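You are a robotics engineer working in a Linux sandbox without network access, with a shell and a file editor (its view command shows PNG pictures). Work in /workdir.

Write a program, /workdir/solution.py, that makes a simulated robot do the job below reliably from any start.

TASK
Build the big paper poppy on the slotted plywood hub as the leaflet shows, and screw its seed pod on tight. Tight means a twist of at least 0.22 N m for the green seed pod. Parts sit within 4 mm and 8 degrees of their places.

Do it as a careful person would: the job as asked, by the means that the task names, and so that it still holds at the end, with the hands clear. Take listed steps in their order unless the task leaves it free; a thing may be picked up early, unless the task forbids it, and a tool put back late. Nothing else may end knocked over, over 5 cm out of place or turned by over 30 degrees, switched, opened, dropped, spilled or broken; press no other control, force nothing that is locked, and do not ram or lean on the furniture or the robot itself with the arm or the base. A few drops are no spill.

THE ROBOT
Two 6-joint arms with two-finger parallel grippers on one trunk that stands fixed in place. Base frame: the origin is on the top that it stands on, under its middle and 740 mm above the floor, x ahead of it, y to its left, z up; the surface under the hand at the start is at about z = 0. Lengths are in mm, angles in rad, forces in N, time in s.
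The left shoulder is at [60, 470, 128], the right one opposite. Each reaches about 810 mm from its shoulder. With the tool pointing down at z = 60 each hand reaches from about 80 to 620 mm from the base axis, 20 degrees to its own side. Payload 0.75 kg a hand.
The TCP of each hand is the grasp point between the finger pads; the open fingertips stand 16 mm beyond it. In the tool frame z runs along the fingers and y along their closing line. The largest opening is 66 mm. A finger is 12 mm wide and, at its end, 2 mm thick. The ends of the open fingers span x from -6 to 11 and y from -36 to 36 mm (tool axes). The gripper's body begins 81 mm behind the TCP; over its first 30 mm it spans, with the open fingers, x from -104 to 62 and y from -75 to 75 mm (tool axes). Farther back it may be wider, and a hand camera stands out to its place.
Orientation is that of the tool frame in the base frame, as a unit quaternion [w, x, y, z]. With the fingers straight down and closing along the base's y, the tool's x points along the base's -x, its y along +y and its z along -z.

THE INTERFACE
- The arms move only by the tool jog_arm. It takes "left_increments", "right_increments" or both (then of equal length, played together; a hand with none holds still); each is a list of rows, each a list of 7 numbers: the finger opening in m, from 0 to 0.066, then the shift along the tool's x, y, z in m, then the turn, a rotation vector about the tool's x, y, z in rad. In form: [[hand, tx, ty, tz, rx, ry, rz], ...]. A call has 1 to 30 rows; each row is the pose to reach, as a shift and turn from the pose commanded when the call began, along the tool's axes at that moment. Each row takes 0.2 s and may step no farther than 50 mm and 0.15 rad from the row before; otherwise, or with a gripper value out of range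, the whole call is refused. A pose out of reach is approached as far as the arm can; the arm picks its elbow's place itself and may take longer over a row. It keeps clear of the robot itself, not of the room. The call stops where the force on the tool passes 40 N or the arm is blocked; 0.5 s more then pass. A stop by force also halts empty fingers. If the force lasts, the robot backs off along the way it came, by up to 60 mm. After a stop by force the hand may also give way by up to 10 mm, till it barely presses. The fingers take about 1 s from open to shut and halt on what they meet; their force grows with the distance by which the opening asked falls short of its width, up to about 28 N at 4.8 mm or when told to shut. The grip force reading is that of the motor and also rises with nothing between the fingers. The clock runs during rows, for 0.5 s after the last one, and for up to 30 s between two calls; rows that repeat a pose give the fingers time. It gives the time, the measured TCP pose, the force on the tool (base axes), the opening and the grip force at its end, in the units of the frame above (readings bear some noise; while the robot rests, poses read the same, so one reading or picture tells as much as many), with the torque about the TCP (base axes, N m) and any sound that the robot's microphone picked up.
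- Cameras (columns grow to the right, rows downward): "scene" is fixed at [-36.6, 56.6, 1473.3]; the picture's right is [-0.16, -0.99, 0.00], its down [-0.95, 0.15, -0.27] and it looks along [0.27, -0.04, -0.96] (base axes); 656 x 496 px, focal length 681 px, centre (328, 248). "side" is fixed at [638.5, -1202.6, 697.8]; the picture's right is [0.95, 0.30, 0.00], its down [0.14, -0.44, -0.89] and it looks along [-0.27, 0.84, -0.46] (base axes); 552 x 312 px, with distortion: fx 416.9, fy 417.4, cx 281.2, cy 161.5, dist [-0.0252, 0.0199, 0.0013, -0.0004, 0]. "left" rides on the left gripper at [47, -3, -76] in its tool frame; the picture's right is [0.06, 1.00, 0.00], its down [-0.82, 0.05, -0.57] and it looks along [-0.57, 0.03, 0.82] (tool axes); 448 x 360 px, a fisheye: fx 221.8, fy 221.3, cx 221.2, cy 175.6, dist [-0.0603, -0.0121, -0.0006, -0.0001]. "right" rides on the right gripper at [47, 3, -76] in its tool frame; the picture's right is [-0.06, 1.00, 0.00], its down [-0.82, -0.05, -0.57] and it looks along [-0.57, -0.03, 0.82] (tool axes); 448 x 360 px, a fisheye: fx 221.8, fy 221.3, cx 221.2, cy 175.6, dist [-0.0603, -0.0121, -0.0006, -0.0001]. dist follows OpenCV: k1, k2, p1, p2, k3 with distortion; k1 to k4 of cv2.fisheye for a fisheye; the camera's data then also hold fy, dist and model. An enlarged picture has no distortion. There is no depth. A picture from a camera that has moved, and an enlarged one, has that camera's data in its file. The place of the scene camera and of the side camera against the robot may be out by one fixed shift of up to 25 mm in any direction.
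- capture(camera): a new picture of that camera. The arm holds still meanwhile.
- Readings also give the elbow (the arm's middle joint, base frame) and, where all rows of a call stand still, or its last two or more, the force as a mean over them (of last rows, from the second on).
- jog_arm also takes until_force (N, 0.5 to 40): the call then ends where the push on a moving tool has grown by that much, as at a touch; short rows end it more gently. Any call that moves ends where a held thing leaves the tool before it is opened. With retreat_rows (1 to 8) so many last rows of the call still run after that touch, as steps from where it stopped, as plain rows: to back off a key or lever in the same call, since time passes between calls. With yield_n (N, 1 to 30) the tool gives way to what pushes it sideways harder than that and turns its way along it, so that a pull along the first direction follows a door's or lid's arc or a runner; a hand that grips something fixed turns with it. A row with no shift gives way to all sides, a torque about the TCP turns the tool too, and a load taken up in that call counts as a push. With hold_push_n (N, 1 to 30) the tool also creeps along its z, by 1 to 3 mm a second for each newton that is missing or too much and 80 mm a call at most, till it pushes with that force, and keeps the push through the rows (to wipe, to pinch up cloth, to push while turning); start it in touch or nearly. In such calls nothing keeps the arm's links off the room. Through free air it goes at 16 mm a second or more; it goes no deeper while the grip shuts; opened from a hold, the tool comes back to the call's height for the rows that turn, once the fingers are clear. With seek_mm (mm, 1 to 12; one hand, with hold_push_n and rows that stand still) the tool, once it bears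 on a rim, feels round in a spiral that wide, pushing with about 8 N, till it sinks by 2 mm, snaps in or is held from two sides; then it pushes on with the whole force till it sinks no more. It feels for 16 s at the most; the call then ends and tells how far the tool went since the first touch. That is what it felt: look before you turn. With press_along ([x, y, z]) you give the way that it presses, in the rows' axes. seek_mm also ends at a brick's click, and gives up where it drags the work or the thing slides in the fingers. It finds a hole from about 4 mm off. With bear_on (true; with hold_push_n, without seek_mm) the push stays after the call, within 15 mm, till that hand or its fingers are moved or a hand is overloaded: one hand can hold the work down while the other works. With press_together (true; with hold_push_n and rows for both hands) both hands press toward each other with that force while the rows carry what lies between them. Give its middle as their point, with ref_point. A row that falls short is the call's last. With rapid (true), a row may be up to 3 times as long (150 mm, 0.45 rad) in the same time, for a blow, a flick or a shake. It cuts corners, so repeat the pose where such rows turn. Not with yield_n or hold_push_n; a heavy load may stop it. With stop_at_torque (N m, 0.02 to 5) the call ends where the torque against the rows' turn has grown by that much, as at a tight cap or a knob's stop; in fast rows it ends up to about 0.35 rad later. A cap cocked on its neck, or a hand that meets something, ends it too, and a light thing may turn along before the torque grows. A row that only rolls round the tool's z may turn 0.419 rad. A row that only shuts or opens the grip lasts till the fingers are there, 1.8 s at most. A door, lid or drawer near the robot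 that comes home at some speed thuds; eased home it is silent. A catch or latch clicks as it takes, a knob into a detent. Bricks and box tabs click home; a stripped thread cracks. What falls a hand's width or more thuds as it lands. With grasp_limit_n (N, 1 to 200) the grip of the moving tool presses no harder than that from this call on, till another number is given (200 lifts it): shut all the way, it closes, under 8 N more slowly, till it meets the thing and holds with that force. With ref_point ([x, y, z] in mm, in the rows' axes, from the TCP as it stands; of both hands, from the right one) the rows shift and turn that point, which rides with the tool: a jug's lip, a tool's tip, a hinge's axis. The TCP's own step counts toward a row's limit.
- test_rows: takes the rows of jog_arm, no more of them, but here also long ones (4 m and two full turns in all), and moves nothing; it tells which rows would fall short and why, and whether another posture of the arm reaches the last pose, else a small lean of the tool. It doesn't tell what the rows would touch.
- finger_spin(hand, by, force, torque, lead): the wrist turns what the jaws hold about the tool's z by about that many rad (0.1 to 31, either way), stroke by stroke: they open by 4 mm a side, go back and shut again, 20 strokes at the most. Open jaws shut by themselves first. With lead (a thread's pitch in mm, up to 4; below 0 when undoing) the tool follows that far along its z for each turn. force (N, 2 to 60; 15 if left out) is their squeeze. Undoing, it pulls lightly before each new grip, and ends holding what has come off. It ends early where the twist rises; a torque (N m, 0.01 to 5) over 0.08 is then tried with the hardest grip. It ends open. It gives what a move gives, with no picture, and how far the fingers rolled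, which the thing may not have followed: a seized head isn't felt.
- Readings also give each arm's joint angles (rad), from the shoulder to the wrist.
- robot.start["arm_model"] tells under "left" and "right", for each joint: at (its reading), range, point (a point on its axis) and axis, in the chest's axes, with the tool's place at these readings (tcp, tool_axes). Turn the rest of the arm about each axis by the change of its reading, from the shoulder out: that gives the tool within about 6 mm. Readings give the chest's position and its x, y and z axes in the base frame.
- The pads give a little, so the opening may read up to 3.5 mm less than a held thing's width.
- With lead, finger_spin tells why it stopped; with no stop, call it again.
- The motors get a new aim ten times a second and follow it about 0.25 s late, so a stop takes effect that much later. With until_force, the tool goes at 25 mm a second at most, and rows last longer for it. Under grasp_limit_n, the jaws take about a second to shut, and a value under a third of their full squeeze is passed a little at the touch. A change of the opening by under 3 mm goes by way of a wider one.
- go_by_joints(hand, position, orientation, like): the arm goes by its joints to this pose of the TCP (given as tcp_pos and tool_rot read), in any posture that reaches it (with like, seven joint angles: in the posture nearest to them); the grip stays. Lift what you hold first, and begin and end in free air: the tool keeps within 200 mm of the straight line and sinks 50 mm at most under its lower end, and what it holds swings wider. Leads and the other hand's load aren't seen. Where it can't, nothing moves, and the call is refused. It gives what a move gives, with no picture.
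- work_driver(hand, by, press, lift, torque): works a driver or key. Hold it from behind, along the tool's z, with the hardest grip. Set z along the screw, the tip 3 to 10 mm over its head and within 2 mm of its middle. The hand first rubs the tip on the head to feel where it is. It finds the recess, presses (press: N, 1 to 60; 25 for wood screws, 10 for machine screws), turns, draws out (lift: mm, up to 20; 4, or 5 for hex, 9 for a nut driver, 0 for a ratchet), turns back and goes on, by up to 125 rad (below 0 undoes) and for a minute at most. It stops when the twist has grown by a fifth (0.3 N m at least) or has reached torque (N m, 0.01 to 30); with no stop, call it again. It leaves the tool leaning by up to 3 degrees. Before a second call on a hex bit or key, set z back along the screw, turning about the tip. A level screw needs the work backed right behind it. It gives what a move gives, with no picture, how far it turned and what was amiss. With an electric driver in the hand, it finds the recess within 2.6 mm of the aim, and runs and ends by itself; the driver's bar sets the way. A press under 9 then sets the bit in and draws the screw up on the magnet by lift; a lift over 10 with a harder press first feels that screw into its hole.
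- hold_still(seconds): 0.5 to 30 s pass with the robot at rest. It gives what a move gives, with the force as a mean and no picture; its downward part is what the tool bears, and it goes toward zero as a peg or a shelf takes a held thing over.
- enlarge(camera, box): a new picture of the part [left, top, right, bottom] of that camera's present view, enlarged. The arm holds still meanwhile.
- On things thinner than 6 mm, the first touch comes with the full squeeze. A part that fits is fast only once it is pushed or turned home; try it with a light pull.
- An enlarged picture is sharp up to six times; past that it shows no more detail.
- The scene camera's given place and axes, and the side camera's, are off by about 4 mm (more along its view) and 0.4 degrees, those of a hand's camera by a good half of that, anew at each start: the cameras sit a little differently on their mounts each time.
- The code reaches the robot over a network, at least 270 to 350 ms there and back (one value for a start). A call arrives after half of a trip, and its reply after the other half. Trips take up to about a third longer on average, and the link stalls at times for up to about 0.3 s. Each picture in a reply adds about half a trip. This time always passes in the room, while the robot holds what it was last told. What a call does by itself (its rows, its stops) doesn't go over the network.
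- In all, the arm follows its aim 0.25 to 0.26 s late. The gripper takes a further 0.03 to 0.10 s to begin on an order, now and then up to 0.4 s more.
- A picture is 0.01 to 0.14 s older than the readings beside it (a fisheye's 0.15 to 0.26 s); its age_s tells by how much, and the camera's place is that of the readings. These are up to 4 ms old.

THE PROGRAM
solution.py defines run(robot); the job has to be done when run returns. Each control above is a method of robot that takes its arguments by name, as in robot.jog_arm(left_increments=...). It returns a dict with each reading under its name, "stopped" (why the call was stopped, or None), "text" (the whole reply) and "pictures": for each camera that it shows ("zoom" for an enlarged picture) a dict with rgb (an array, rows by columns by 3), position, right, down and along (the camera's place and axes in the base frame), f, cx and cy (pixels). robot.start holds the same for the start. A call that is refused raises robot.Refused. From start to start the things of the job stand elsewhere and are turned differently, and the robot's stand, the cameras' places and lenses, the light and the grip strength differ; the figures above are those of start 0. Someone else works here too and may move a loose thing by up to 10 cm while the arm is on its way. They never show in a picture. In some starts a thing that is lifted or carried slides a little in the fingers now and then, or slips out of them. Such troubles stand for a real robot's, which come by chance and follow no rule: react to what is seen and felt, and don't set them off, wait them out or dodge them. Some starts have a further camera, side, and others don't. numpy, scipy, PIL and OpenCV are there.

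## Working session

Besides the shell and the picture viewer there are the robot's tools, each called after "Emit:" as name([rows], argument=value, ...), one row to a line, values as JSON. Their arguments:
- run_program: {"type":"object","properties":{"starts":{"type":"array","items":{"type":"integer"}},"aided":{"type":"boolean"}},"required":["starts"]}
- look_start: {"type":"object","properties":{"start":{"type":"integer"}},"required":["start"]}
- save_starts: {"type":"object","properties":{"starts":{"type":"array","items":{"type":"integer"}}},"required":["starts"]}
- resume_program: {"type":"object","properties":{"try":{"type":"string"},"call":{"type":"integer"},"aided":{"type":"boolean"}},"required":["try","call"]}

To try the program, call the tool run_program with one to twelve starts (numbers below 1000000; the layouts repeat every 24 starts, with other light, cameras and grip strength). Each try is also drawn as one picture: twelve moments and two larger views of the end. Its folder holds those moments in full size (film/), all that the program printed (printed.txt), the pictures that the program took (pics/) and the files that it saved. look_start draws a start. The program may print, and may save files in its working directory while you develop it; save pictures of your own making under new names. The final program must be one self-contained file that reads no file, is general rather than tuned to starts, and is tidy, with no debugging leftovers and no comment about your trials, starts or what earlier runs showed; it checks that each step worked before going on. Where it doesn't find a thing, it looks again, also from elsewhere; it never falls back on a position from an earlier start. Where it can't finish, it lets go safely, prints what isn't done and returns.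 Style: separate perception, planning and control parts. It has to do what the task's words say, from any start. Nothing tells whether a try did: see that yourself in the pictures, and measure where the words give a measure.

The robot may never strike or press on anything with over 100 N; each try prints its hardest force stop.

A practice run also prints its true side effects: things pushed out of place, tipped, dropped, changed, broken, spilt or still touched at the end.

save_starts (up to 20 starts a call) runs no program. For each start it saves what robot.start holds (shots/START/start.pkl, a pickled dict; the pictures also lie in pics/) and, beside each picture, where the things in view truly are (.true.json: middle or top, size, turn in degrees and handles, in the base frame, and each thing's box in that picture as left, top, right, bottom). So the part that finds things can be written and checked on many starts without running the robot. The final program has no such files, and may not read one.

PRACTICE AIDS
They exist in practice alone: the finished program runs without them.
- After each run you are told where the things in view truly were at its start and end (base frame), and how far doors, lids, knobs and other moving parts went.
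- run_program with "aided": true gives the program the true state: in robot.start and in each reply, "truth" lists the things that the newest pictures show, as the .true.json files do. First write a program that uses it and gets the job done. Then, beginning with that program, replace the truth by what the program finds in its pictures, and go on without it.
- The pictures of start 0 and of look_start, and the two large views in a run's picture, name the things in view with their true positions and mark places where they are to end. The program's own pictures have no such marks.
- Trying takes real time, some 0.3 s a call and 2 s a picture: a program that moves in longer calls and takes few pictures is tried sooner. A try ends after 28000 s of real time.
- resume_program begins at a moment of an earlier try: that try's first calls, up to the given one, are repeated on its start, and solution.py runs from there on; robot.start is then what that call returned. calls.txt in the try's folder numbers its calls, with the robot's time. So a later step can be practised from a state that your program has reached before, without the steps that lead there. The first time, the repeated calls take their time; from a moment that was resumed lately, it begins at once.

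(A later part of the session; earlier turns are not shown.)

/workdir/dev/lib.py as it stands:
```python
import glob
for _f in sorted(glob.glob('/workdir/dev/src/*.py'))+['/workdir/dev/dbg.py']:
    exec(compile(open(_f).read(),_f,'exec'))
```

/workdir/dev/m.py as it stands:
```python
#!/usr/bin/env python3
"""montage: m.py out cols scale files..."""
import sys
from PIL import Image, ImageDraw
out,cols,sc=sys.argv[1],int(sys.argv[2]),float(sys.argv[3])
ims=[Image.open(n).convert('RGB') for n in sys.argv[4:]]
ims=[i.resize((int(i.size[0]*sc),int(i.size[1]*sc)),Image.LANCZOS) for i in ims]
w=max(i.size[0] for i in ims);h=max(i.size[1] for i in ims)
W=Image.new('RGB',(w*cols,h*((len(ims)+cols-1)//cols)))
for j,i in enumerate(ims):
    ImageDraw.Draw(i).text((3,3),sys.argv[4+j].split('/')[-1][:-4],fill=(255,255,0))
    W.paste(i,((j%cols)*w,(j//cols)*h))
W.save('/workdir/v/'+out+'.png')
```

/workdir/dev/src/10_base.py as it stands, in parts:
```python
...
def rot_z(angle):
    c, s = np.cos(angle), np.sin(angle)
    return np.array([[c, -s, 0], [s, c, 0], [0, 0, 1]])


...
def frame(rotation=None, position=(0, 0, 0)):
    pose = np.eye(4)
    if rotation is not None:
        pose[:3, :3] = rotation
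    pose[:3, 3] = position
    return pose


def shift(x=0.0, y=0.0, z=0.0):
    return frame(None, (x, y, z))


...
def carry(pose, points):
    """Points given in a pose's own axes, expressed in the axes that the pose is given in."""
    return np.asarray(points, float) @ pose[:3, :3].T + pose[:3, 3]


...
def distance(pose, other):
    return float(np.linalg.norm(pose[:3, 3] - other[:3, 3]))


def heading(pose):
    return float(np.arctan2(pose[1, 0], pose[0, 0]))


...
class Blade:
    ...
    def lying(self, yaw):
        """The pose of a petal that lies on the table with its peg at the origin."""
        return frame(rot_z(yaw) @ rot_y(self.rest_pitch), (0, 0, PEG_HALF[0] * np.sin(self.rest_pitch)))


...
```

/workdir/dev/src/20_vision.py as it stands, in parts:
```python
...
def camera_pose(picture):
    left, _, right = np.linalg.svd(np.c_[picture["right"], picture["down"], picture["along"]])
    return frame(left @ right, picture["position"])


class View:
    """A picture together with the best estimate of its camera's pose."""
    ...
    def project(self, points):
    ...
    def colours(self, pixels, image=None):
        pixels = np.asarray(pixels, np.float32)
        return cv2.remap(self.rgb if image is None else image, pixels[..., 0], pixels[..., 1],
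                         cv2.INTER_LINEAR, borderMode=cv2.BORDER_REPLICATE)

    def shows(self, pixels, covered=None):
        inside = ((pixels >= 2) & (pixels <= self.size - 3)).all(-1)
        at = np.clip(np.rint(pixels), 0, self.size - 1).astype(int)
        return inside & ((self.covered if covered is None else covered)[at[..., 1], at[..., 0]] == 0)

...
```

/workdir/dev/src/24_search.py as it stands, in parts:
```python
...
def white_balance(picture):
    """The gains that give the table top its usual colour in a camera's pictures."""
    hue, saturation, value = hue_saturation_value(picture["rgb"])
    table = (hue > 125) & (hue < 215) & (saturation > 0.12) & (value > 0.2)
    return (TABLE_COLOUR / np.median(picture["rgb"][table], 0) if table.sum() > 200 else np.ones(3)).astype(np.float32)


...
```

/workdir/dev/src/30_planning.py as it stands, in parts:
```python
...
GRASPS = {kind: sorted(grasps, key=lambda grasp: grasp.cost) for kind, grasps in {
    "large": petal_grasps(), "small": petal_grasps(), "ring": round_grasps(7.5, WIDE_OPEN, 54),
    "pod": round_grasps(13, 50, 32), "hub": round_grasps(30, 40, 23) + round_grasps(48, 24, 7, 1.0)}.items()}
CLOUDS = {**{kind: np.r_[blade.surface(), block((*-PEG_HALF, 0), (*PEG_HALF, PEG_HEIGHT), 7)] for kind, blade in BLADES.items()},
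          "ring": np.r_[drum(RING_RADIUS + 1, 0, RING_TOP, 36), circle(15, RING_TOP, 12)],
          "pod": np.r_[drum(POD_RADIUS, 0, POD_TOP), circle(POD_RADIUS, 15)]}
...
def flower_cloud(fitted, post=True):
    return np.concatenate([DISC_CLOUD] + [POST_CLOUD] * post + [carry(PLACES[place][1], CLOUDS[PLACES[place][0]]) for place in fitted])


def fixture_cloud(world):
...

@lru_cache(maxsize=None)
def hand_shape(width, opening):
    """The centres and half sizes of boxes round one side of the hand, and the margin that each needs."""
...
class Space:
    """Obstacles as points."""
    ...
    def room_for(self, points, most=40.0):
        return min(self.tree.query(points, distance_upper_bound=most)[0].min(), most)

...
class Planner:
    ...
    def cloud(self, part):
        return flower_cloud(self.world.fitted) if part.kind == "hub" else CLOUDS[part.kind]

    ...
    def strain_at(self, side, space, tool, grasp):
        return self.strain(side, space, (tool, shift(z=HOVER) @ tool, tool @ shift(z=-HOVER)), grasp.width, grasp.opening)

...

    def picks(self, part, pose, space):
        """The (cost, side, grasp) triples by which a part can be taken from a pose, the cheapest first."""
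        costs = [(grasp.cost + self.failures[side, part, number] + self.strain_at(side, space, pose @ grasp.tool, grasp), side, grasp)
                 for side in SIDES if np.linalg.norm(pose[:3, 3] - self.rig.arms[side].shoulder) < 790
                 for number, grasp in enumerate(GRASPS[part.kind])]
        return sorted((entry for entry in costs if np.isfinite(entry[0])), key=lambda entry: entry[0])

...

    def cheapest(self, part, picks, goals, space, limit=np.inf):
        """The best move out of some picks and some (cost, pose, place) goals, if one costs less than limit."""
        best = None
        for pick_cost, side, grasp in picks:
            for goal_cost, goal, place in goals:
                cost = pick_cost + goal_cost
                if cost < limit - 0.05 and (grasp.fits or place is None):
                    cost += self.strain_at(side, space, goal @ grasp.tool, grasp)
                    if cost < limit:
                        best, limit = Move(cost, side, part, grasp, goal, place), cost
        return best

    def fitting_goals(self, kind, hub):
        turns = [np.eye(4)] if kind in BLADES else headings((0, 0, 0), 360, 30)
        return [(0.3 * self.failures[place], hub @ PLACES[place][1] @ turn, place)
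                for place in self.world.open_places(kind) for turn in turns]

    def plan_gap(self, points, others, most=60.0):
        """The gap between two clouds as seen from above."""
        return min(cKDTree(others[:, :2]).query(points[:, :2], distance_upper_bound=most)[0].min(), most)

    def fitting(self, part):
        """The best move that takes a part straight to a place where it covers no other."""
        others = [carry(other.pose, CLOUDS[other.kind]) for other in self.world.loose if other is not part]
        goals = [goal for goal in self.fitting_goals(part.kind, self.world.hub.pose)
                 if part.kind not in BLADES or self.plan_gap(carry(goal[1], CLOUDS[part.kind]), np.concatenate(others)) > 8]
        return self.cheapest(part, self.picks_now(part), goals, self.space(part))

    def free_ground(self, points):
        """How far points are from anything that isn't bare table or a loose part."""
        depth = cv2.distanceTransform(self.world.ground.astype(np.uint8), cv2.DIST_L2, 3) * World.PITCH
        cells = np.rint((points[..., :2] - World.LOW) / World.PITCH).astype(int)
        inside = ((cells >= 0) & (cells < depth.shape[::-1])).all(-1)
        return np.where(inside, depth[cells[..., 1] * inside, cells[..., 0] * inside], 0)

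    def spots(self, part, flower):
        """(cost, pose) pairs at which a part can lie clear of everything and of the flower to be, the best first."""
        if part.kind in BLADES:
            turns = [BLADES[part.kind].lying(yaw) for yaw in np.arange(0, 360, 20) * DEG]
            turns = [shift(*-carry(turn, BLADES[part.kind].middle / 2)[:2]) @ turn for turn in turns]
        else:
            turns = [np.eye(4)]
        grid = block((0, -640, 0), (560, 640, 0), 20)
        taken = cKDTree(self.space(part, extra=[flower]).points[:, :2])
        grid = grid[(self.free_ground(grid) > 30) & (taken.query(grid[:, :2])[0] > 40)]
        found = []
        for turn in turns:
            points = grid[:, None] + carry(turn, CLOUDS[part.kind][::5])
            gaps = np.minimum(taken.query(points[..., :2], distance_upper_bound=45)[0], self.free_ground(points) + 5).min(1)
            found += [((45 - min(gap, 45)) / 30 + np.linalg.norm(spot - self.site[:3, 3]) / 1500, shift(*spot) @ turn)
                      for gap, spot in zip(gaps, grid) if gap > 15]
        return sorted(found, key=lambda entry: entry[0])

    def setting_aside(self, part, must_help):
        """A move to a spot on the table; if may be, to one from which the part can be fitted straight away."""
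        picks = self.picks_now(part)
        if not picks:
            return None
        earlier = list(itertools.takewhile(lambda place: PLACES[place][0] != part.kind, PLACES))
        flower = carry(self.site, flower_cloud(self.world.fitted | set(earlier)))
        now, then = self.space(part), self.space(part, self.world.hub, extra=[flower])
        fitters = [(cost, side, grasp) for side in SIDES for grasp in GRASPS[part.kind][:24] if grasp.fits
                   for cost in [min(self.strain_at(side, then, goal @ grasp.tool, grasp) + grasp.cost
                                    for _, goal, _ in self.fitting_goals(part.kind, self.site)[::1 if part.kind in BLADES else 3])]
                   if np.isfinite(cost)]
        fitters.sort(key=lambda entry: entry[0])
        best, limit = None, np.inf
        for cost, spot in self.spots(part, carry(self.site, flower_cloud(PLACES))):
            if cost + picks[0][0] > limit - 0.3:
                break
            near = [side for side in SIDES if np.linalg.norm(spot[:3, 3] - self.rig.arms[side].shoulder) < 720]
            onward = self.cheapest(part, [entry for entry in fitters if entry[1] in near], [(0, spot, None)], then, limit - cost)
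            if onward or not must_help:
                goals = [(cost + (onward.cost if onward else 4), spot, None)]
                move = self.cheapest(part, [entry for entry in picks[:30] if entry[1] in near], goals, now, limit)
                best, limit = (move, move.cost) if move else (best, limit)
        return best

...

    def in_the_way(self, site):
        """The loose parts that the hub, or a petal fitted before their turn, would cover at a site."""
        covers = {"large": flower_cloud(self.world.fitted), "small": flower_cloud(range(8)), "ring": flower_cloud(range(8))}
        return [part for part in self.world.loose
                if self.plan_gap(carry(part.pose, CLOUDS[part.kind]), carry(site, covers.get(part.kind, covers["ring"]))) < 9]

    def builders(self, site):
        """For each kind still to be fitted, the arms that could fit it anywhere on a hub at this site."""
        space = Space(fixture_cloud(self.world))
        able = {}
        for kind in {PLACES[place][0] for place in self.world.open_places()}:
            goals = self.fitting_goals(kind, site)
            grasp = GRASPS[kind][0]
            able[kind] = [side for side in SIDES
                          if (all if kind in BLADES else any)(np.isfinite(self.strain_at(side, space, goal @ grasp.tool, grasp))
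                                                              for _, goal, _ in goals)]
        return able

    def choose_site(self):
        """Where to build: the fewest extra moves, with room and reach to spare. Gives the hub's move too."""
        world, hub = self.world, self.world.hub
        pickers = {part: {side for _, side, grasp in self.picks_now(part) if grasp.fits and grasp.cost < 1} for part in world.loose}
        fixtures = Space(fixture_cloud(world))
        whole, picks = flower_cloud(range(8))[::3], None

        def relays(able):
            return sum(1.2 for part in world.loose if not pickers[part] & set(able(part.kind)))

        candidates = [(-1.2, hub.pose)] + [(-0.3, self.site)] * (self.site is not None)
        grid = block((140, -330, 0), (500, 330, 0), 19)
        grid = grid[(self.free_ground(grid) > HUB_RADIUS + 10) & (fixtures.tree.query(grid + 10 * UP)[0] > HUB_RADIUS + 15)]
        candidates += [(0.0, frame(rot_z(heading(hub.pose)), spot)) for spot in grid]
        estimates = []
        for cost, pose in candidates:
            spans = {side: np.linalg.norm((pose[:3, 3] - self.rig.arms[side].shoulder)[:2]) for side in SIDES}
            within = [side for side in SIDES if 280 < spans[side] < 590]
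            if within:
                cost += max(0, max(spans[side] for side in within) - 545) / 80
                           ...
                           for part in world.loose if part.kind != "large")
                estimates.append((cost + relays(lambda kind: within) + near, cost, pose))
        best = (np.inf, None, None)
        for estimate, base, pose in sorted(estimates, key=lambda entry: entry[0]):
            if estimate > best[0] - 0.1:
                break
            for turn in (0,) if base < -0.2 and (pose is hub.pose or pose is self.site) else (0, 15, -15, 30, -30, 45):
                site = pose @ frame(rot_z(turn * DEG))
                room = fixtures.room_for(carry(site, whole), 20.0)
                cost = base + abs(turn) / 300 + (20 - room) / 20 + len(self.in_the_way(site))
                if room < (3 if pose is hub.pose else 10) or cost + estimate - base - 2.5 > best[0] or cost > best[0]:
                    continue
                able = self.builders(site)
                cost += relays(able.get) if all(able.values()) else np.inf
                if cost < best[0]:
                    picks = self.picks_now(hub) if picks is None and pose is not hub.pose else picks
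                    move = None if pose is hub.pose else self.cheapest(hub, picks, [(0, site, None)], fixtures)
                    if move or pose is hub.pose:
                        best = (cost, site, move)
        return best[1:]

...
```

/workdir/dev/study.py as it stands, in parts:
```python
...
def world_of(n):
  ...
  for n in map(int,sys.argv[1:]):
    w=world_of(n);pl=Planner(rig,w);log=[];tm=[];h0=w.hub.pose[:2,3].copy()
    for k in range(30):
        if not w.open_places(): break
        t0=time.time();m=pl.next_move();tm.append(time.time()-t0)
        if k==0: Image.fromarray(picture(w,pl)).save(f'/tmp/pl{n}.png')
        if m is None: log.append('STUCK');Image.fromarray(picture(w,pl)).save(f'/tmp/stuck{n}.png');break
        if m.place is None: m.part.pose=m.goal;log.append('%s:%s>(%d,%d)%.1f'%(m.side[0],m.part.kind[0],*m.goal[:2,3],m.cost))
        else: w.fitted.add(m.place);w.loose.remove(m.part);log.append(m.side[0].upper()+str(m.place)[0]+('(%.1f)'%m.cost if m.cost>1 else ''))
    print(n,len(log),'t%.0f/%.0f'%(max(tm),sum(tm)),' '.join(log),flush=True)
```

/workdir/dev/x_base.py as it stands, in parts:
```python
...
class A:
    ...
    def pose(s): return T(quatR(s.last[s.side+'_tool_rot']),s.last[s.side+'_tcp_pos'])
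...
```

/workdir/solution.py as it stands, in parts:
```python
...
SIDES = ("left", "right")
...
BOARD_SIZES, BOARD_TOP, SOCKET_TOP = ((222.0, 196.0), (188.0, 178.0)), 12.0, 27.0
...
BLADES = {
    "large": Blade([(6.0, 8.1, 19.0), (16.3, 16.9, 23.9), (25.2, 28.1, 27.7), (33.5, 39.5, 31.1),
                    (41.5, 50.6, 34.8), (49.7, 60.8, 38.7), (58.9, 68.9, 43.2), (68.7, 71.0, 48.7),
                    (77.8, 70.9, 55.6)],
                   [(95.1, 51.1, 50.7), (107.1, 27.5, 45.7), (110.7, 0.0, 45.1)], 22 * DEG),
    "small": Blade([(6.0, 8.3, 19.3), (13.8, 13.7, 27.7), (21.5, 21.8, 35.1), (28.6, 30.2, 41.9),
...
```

```bash
cd /workdir/dev; python3 m.py a 3 1 /tmp/stuck{1,2,13}.png /tmp/pl{0,9,11,20,6,8}.png
```

```text
(no output)
```

View /workdir/v/a.png

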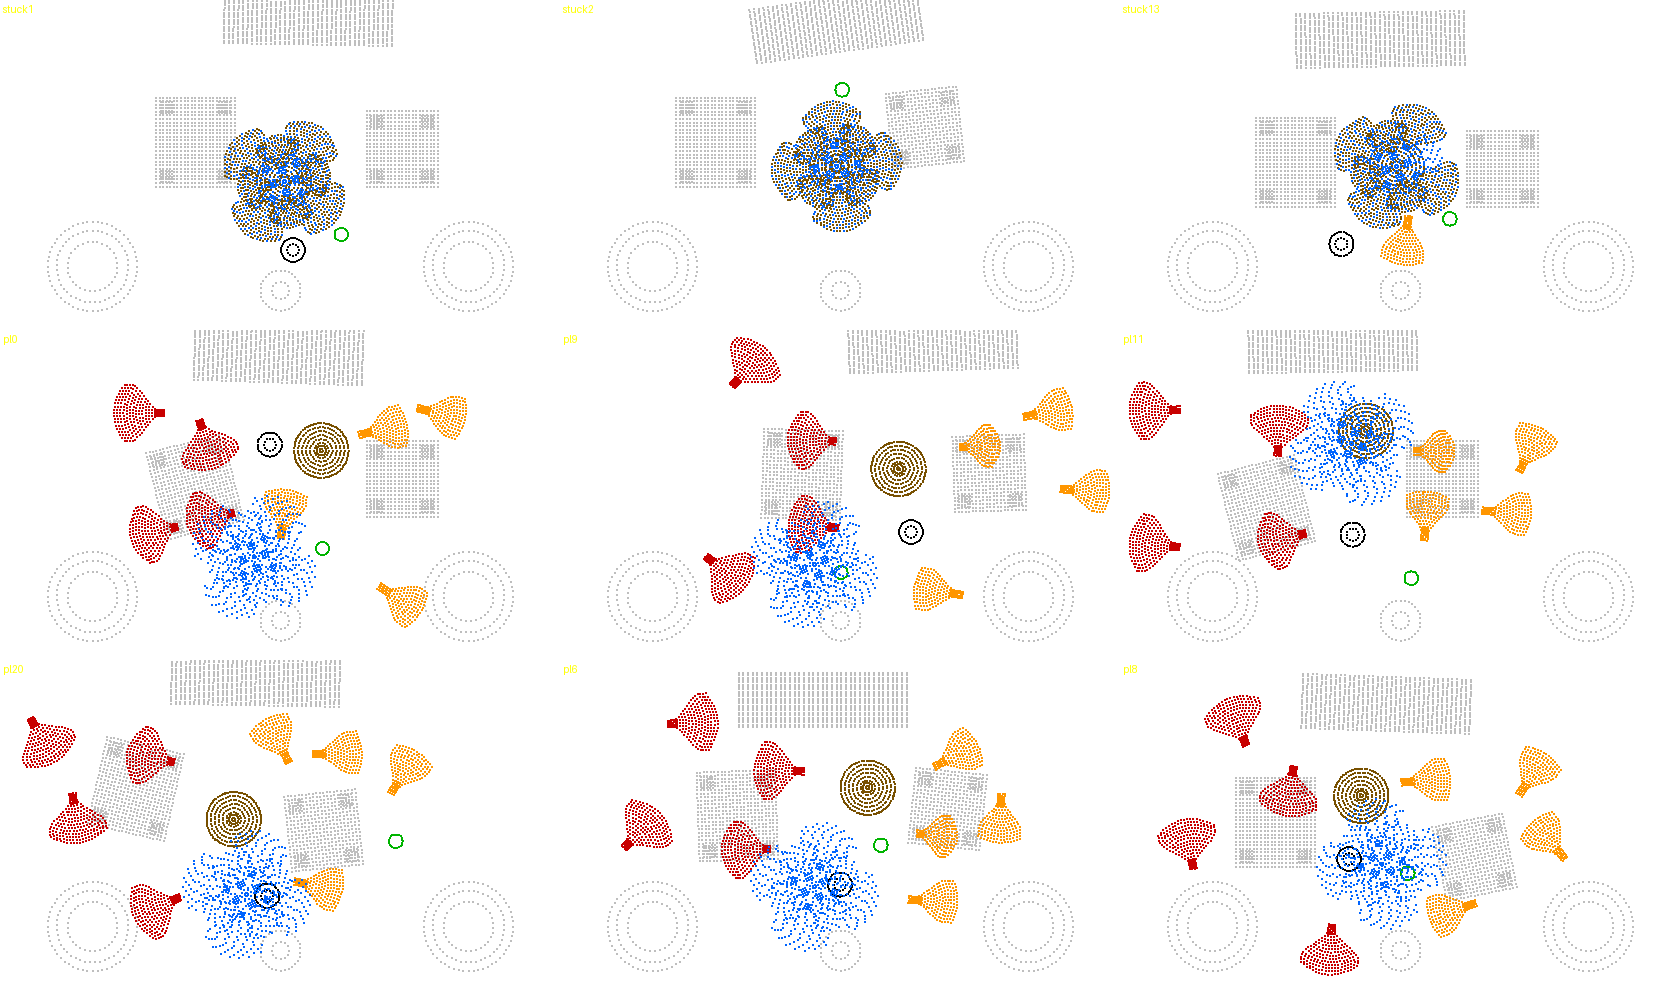

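```bash
cd /workdir/dev; python3 - <<'EOF'
s=open('src/30_planning.py').read()
a=s.index('    def picks(self');b=s.index('    def cheapest(')
s=s[:a]+'''    def picks(self, part, space):
        """Yields the (cost, side, grasp) triples by which a part can be taken."""
        sides = [side for side in SIDES if np.linalg.norm(part.pose[:3, 3] - self.rig.arms[side].shoulder) < 790]
        for grasp, side in itertools.product(GRASPS[part.kind], sides):
            strain = self.strain_at(side, space, part.pose @ grasp.tool, grasp)
            if np.isfinite(strain):
                yield grasp.cost + strain + 0.7 * self.failures[side, part, id(grasp)], side, grasp

    def picks_now(self, part):
        """All ways to take a part as things stand, the cheapest first."""
        own = flower_cloud(self.world.fitted, post=False) if part.kind == "hub" else CLOUDS[part.kind]
        beyond_grip = own[np.hypot(own[:, 0], own[:, 1]) > (16 if part.kind in (*BLADES, "hub") else 40)]
        return sorted(self.picks(part, self.space(part, extra=[carry(part.pose, beyond_grip)])), key=lambda entry: entry[0])

'''+s[b:]
a=s.index('    def fitting(self');b=s.index('    def free_ground(')
s=s[:a]+'''    def fitting(self, part):
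        """The best move that takes a part straight to a place where it covers no other."""
        goals = self.fitting_goals(part.kind, self.world.hub.pose)
        others = [carry(other.pose, CLOUDS[other.kind]) for other in self.world.loose if other is not part]
        if others and part.kind in BLADES:
            gaps = [plan_gap(carry(goal, CLOUDS[part.kind]), np.concatenate(others)) for _, goal, _ in goals]
            goals = [(cost + 8 / gap, goal, place) for (cost, goal, place), gap in zip(goals, gaps) if gap > 6]
        return self.cheapest(part, self.picks_now(part), goals, self.space(part))

'''+s[b:]
a=s.index('    def plan_gap(');b=s.index('    def fitting(self')
s=s[:a]+s[b:]
s=s.replace('''@lru_cache(maxsize=None)
def hand_shape''','''def plan_gap(points, others, most=80.0):
    """The gap between two clouds as seen from above."""
    return min(cKDTree(others[:, :2]).query(points[:, :2], distance_upper_bound=most)[0].min(), most)


@lru_cache(maxsize=None)
def hand_shape''')
s=s.replace('''        earlier = list(itertools.takewhile(lambda place: PLACES[place][0] != part.kind, PLACES))
        flower = carry(self.site, flower_cloud(self.world.fitted | set(earlier)))
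        now, then = self.space(part), self.space(part, self.world.hub, extra=[flower])
''','''        now, then = self.space(part), self.space(part, self.world.hub, extra=[self.flower_before(part.kind, self.site)])
''')
s=s.replace("for gap, spot in zip(gaps, grid) if gap > 15]","for gap, spot in zip(gaps, grid) if gap > 17]")
s=s.replace('''    def spots(self, part, flower):''','''    def flower_before(self, kind, site):
        """The cloud of the flower as it will stand when the last part of some kind has its turn."""
        return carry(site, flower_cloud(self.world.fitted if kind == "large" else self.world.fitted | set(range(8))))

    def spots(self, part):''').replace('''taken = cKDTree(self.space(part, extra=[flower]).points[:, :2])''','''flower = carry(self.site, np.r_[flower_cloud(range(8)), flower_cloud(range(8)) * 1.06])
        taken = cKDTree(self.space(part, extra=[flower]).points[:, :2])''').replace("self.spots(part, carry(self.site, flower_cloud(PLACES)))","self.spots(part)")
a=s.index('    def in_the_way(');b=s.index('    def builders(')
s=s[:a]+'''    def in_the_way(self, site):
        """The loose parts that a flower at some site would cover or shut in before their turn."""
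        def hindered(part):
            flower = self.flower_before(part.kind, site)
            gap = plan_gap(carry(part.pose, CLOUDS[part.kind]), flower)
            if gap < 14 or gap >= 80:
                return gap < 14
            space = self.space(part, self.world.hub, extra=[flower, flower + (0, 0, 8)])
            return not any(cost < 2.5 for cost, _, _ in self.picks(part, space))
        return list(filter(hindered, self.world.loose))

'''+s[b:]
s=s.replace('''        fixtures = Space(fixture_cloud(world))
''','''        fixtures = Space(fixture_cloud(world))
        uprights = Space(fixtures.points[fixtures.points[:, 2] > SOCKET_TOP + 2])
''')
s=s.replace('''                room = fixtures.room_for(carry(site, whole), 20.0)
                cost = base + abs(turn) / 300 + (20 - room) / 20 + len(self.in_the_way(site))
                if room < (3 if pose is hub.pose else 10) or cost + estimate - base - 2.5 > best[0] or cost > best[0]:
                    continue
                able = self.builders(site)
                cost += relays(able.get) if all(able.values()) else np.inf
''','''                room = min(2.5 * fixtures.room_for(carry(site, whole)), uprights.room_for(carry(site, whole), 45.0))
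                cost = base + abs(turn) / 300 + (45 - room) / 20
                if room < (6 if pose is hub.pose else 22) or cost + estimate - base - 1.5 > best[0]:
                    continue
                able = self.builders(site)
                cost += relays(able.get) if all(able.values()) else np.inf
                cost += len(self.in_the_way(site)) if cost < best[0] else 0
''')
s=s.replace("candidates = [(-1.2, hub.pose)]","candidates = [(-1.2 - 0.3 * len(world.fitted), hub.pose)]")
open('src/30_planning.py','w').write(s)
s=open('study.py').read()
s=s.replace("w=world_of(n);pl","rs=np.random.RandomState(n);w=world_of(n%24);pl")
s=s.replace("        t0=time.time();m=pl","""        if n>=24 and k==(n//24*3+n)%9:
            for _ in range(200):
                p=rs.choice(w.loose+[w.hub]);q=shift(*rs.uniform(-75,75,2))@p.pose
                if p.kind in BLADES: q=shift(*q[:2,3])@BLADES[p.kind].lying(heading(q)+rs.uniform(-.5,.5))
                c=carry(q,pl.cloud(p))
                if plan_gap(c,pl.space(p).points)>8 and min(np.linalg.norm(q[:2,3]-a.shoulder[:2]) for a in rig.arms.values())<600 and c[:,0].min()>-40: p.pose=q;log.append('['+p.kind+']');break
        t0=time.time();m=pl""")
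s=s.replace("m.part.pose=m.goal;","m.part.pose=shift(*rs.normal(0,2,2))@m.goal;")
s=s.replace("else: w.fitted.add(m.place);","else: w.hub.pose=shift(*rs.normal(0,1.5,2))@w.hub.pose@frame(rot_z(rs.normal(0,.015)));w.fitted.add(m.place);")
open('study.py','w').write(s)
EOF
timeout 570 python3 study.py $(seq 0 11) > /tmp/s1.txt 2>&1 & timeout 570 python3 study.py $(seq 12 23) > /tmp/s2.txt 2>&1; wait; cat /tmp/s1.txt /tmp/s2.txt
```

```text
0 13 t1/6 r:s>(119,-147)4.4 r:h>(158,84)0.1 l:h>(158,84)0.1 L2 L0 L6 L4 R7 R1(1.4) R3(1.0) R5 Lr Rp
1 12 t3/11 r:h>(272,9)0.1 l:s>(138,187)6.1 L2 L4 L0 L6 L3 R1 R5 R7 Rr Rp
2 12 t5/17 l:h>(291,-28)0.1 L0 l:h>(290,-28)0.1 L4 l:h>(289,-27)0.1 l:s>(155,93)4.7 L6 L2 L7 R1 R3 STUCK
3 12 t2/7 l:r>(77,128)0.2 r:h>(215,-66)0.1 L6 L4(1.7) L2 L0 R5 R3 R1(1.1) R7 Lr Rp
4 12 t7/10 l:l>(106,122)0.4 l:h>(234,-9)0.1 L6 L4 L0 L2 R3 R5(1.1) R1 R7(1.1) Lr Rp
5 13 t2/7 r:r>(19,-128)0.2 l:p>(38,108)0.2 r:h>(234,-28)0.4 L0 L2 L6 L4 R1(1.2) R3 R5 R7 Rr Lp
6 10 t2/5 r:p>(135,-88)0.2 r:h>(348,-9)0.1 L2 L0 L6 L4 R1 R3 R5(1.8) STUCK
7 12 t2/4 l:r>(193,285)0.2 l:h>(253,28)0.1 L4 L0 L2 L6(1.1) R5(1.4) R3 R7 R1 Lr Rp
8 12 t2/7 l:p>(115,226)0.1 l:r>(405,502)0.3 l:h>(234,47)0.1 l:h>(234,47)0.1 L6 L4 L0 L2 R3 R5 R1 STUCK
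9 13 t2/7 r:h>(424,-122)0.1 R2(1.1) R0 l:l>(184,63)1.2 R6 l:l>(86,63)0.8 R4(1.1) R7 R1 R3 R5 Rr Rp
10 12 t4/7 r:s>(138,-128)4.4 l:h>(253,28)0.1 L6 L2 L4 L0 R1 R5 R7 R3 Lr Lp
11 7 t4/8 l:h>(424,141)0.1 L4 r:s>(567,-47)4.5 L2 L0 L6 STUCK
12 8 t2/5 l:h>(367,103)0.1 L2 L0 L6 L4 L1 L5(1.4) STUCK
13 10 t2/6 l:r>(135,147)0.2 r:h>(348,9)0.3 L0 L2 L6 L4 R3 R1 R7 STUCK
14 10 t2/6 l:r>(57,128)0.2 r:h>(234,-28)0.1 L6 L4 L0 L2 R7 R5 R1 STUCK
15 11 t2/6 r:r>(57,-128)0.2 l:h>(215,47)0.1 L0 L6 L2 l:l>(126,201)1.0 L4 R7 R1 R5 STUCK
16 14 t2/8 l:p>(0,128)0.2 r:r>(482,-88)0.3 l:h>(215,47)0.1 L6 L0 L2 l:l>(94,279)1.1 L4 R1 L7 R3 R5 Rr Lp
17 12 t1/4 l:p>(193,128)0.8 r:s>(116,-113)4.5 L0 L6 L4 L2 R5 R3 R7 R1(1.1) Lr Lp
18 13 t2/7 r:s>(153,-330)4.4 r:s>(155,-231)5.2 r:h>(177,-28)0.1 L2 L4 L6 L0 R1 R5 R3 R7(1.3) Rr Rp
19 11 t2/5 l:p>(154,246)0.2 l:r>(57,246)0.2 l:h>(234,28)0.1 L0 L4 L6 L2 L5 R3 R1 STUCK
20 13 t2/7 l:r>(19,187)0.2 r:s>(138,-128)4.9 l:h>(234,66)0.1 r:h>(234,66)0.1 L6(1.1) L4 L2 l:l>(244,483)1.2 L0 R1 R5 R7 STUCK
21 13 t2/6 l:r>(115,206)0.1 l:p>(38,147)0.2 l:h>(234,28)0.3 L4 L6 L2 L0 R3 R5(1.2) R7 R1 Lr Lp
22 16 t3/9 l:r>(77,147)0.1 l:h>(272,47)0.1 l:h>(272,47)0.1 L6 l:h>(271,45)0.1 L0 l:h>(270,45)0.1 L4 l:h>(268,47)0.1 L2 R1 R7 R3 R5(1.6) Lr Rp
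23 13 t2/7 l:s>(99,265)4.4 l:r>(57,-128)0.5 l:h>(177,84)0.1 L0 L6 L4 L2 L7 R1 R3 R5 Rr Lp
```

```bash
cd /workdir/dev; python3 - <<'EOF'
s=open('src/30_planning.py').read()
s=s.replace('''        fitters = [(cost, side, grasp) for side in SIDES for grasp in GRASPS[part.kind][:24] if grasp.fits
                   for cost in [min(self.strain_at(side, then, goal''','''        at_site = self.space(part, self.world.hub)
        fitters = [(cost, side, grasp) for side in SIDES for grasp in GRASPS[part.kind][:24] if grasp.fits
                   for cost in [min(self.strain_at(side, at_site, goal''')
s=s.replace('''            if gap < 14 or gap >= 80:
                return gap < 14
''','''            if gap < least or gap >= 80:
                return gap < least
''').replace('''        def hindered(part):
''','''        least, hardest = (6, 4.0) if site is self.world.hub.pose else (16, 2.0)

        def hindered(part):
''').replace("any(cost < 2.5 for","any(cost < hardest for")
s=s.replace(''' + [(-0.3, self.site)] * (self.site is not None)
''','''
        if self.site is not None and distance(self.site, hub.pose) > 25:
            candidates.append((-0.3, self.site))
''')
s=s.replace("sum(1.2 for part","sum(1.6 for part")
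open('src/30_planning.py','w').write(s)
EOF
timeout 570 python3 study.py $(seq 0 11) $(seq 24 47) > /tmp/s1.txt 2>&1 & timeout 570 python3 study.py $(seq 12 23) $(seq 48 71) > /tmp/s2.txt 2>&1; wait; cat /tmp/s1.txt /tmp/s2.txt | sort -n | awk '$1<24 || /STUCK/ || $2>15' | cut -c1-200
```

```text
0 14 t2/9 l:s>(99,147)0.4 r:p>(77,-88)0.1 r:h>(272,-28)0.1 l:r>(482,49)0.7 L2 L0 L6 L4 L5 R1 R7(1.4) R3 Lr Lp
1 12 t4/9 l:s>(174,153)2.1 r:h>(291,-9)0.1 L2 L4 L0 L6 L3 R1 R5 R7 Lr Rp
2 13 t5/9 l:s>(157,167)0.7 l:h>(272,9)0.1 L0 L4 L6 L2 L7 R5 R3 r:s>(109,-81)1.3 R1 Lr Rp
3 12 t2/7 l:r>(77,128)0.2 r:h>(215,-66)0.1 L6 L4(1.7) L2 L0 R5 R3 R1(1.1) R7 Lr Rp
4 12 t7/10 l:l>(106,122)0.1 l:h>(234,-9)0.1 L6 L4 L0 L2 R3 R5(1.1) R1 R7(1.1) Lr Rp
5 13 t2/8 r:r>(19,-128)0.2 l:p>(38,108)0.2 r:h>(234,-28)0.4 L0 L2 L6 L4 R1(1.2) R3 R5 R7 Rr Lp
6 13 t1/7 r:p>(135,-88)0.2 r:h>(348,-9)0.1 L2 L0 L6 L4 R1 R3 R5(1.8) r:s>(193,-172)1.3 R7 Lr Lp
7 12 t2/5 l:r>(193,285)0.2 l:h>(253,28)0.1 L4 L0 L2 L6(1.1) R5(1.4) R3 R7 R1 Lr Rp
8 14 t3/7 l:p>(115,246)0.2 l:r>(405,502)0.3 l:h>(234,47)0.1 L0 L2 L6 L4 R5 R1 R3 r:s>(384,-52)1.1 R7(1.0) Lr Lp
9 14 t1/7 l:p>(308,265)0.2 l:l>(231,311)0.2 r:h>(158,84)0.1 L6 L4 L0 L2 R1 l:h>(158,84)0.1 R3 R7 R5 Rr Lp
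10 12 t4/7 r:s>(138,-128)0.4 l:h>(253,28)0.1 L6 L2 L4 L0 R1 R5 R7 R3 Lr Lp
11 15 t3/12 l:h>(424,141)0.1 L4 l:s>(542,327)0.8 L2 L0 L6 L3 r:s>(69,208)0.8 L1 r:s>(25,174)1.0 L7 r:s>(25,174)0.7 L5 Lr Lp
12 15 t2/8 l:s>(99,226)0.9 r:s>(136,-133)0.4 l:r>(463,68)0.3 l:h>(215,66)0.1 L4 L0 L2 L6 L1 R3 R7 r:s>(116,-162)0.8 R5 Lr Rp
13 13 t2/7 l:r>(135,147)0.2 r:h>(348,9)0.3 L0 L2 L6 L4 R3 R1 R7 r:s>(509,-145)1.0 R5 Lr Rp
14 13 t2/7 l:r>(57,128)0.2 r:h>(234,-28)0.1 L6 L4 L0 L2 R7 R5 R1 r:s>(97,-201)1.3 R3 Lr Lp
15 14 t2/6 r:r>(57,-128)0.2 l:h>(215,47)0.1 L0 L6 L2 l:l>(126,201)0.8 L4 R7 R1 R5 l:s>(99,206)2.8 L3 Rr Rp(2.3)
16 14 t2/8 l:p>(0,128)0.2 r:r>(482,-88)0.3 l:h>(215,47)0.1 L6 L0 L2 l:l>(94,279)0.8 L4 R1 L7 R3 R5 Rr Lp
17 12 t1/4 l:p>(193,128)0.8 r:s>(116,-113)0.5 L0 L6 L4 L2 R5 R3 R7 R1(1.1) Lr Lp
18 13 t2/7 r:s>(153,-330)0.4 r:s>(155,-231)1.2 r:h>(177,-28)0.1 L2 L4 L6 L0 R1 R5 R3 R7(1.3) Rr Rp
19 15 t2/7 l:p>(154,246)0.2 l:r>(57,246)0.2 l:h>(234,28)0.1 l:s>(456,66)0.4 L4 L0 L6 L2 L5 R3 R1 r:s>(99,-147)0.9 R7 Lr Lp
20 16 t1/8 l:r>(19,187)0.2 r:s>(138,-128)0.9 l:h>(234,66)0.1 r:h>(196,66)0.1 L6(1.1) L4 L2 l:l>(405,74)0.7 L0 R7 R1 R5 r:s>(417,47)2.8 L3 Lr Rp
21 13 t2/7 l:r>(115,206)0.1 l:p>(38,147)0.2 l:h>(234,28)0.3 L4 L6 L2 L0 R3 R5(1.2) R7 R1 Lr Lp
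22 15 t4/16 l:r>(77,147)0.1 l:h>(272,47)0.1 l:h>(272,47)0.1 L6 r:s>(157,-128)0.4 l:h>(272,28)0.1 L0 L2 L4 R3 R1 R7 R5(1.0) Lr Rp
23 13 t1/7 l:s>(99,265)0.4 l:r>(57,-128)0.5 l:h>(177,84)0.1 L0 L6 L4 L2 L7 R1 R3 R5 Rr Lp
35 17 t3/13 l:h>(424,141)0.1 L4 [ring] l:r>(212,49)0.2 L2 L6 L0 r:s>(108,208)0.8 L1 r:s>(174,142)0.7 L3 r:s>(174,142)1.0 L7 r:s>(108,208)0.7 L5 Lr Lp
36 16 t2/9 l:s>(99,226)0.9 r:s>(136,-133)0.4 l:r>(463,68)0.3 [small] l:h>(215,66)0.1 L0 L2 L6 L4 L1 R3 R7 r:s>(116,-162)0.7 R5 Lr Rp
43 16 t2/8 l:p>(154,246)0.2 [ring] l:r>(57,246)0.2 l:h>(234,28)0.1 L0 l:s>(456,66)0.4 L4 L6 L2 L3 R7 R1 r:s>(99,-147)1.3 R5(1.1) Lr Lp
44 17 t2/8 l:r>(19,187)0.2 r:s>(138,-128)0.9 [small] l:h>(234,66)0.1 L6(1.1) L4 L2 l:l>(244,483)1.0 L0 R7 l:h>(196,66)0.1 R1 R5 r:s>(417,47)2.8 L3 Lr Rp
47 16 t2/10 l:s>(99,265)0.4 l:r>(57,-128)0.5 l:h>(177,84)0.1 l:h>(177,84)0.1 L0 [small] l:s>(346,181)0.4 L6 L4 L2 L3 R7 R5 R1 Rr Lp
59 16 t3/12 l:h>(424,141)0.1 L4 [pod] L2 l:s>(561,308)0.8 L0 L6 L3 r:s>(69,208)0.8 L1 r:s>(228,-384)0.7 l:h>(140,-198)3.1 R7 R5 Rr Rp
60 16 t2/9 l:s>(99,226)0.9 r:s>(136,-133)0.4 l:r>(463,68)0.3 [hub] l:h>(215,66)0.1 L4 L2 L0 L6 L5 R3 R1 r:s>(116,-162)0.8 R7 Lr Rp
67 16 t2/7 l:p>(154,246)0.2 [small] l:r>(57,246)0.2 l:h>(234,28)0.1 l:s>(436,106)0.4 L4 L0 L6 L2 L7 R1 R3 r:s>(99,-147)1.2 R5 Lr Lp
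68 17 t2/8 l:r>(19,187)0.2 r:s>(138,-128)0.9 [small] l:h>(234,66)0.1 r:h>(196,66)0.1 L4(1.1) L6 L2 l:l>(405,74)0.7 L0 R1 R7 R5 r:s>(155,-153)1.7 R3 Lr Rp
```

```bash
cd /workdir/dev; cat > t2.py <<'EOF'
exec(open('/workdir/dev/lib.py').read())
for n in range(24):
    st=pickle.load(open(f'/workdir/shots/{n}/start.pkl','rb'));p=st['pictures']['scene'];v=View(p,camera_pose(p),white_balance(p))
    x,y=np.meshgrid(np.arange(1100,-900,-10.),np.arange(1500,-1500,-8.),indexing='ij');u=v.project(np.dstack([x,y,0*x-740]));im=np.clip(v.colours(u)*v.shows(u)[...,None],0,255).astype('u1')
    for yy in(-1000,-750,750,1000): im[::3,int((1500-yy)/8)]=(255,0,0)
    im[110,::3]=(255,0,0)
    Image.fromarray(im).save(f'/tmp/fl{n}.png')
EOF
python3 t2.py; python3 m.py a 4 1 /tmp/fl{0..23}.png
```

```text
(no output)
```

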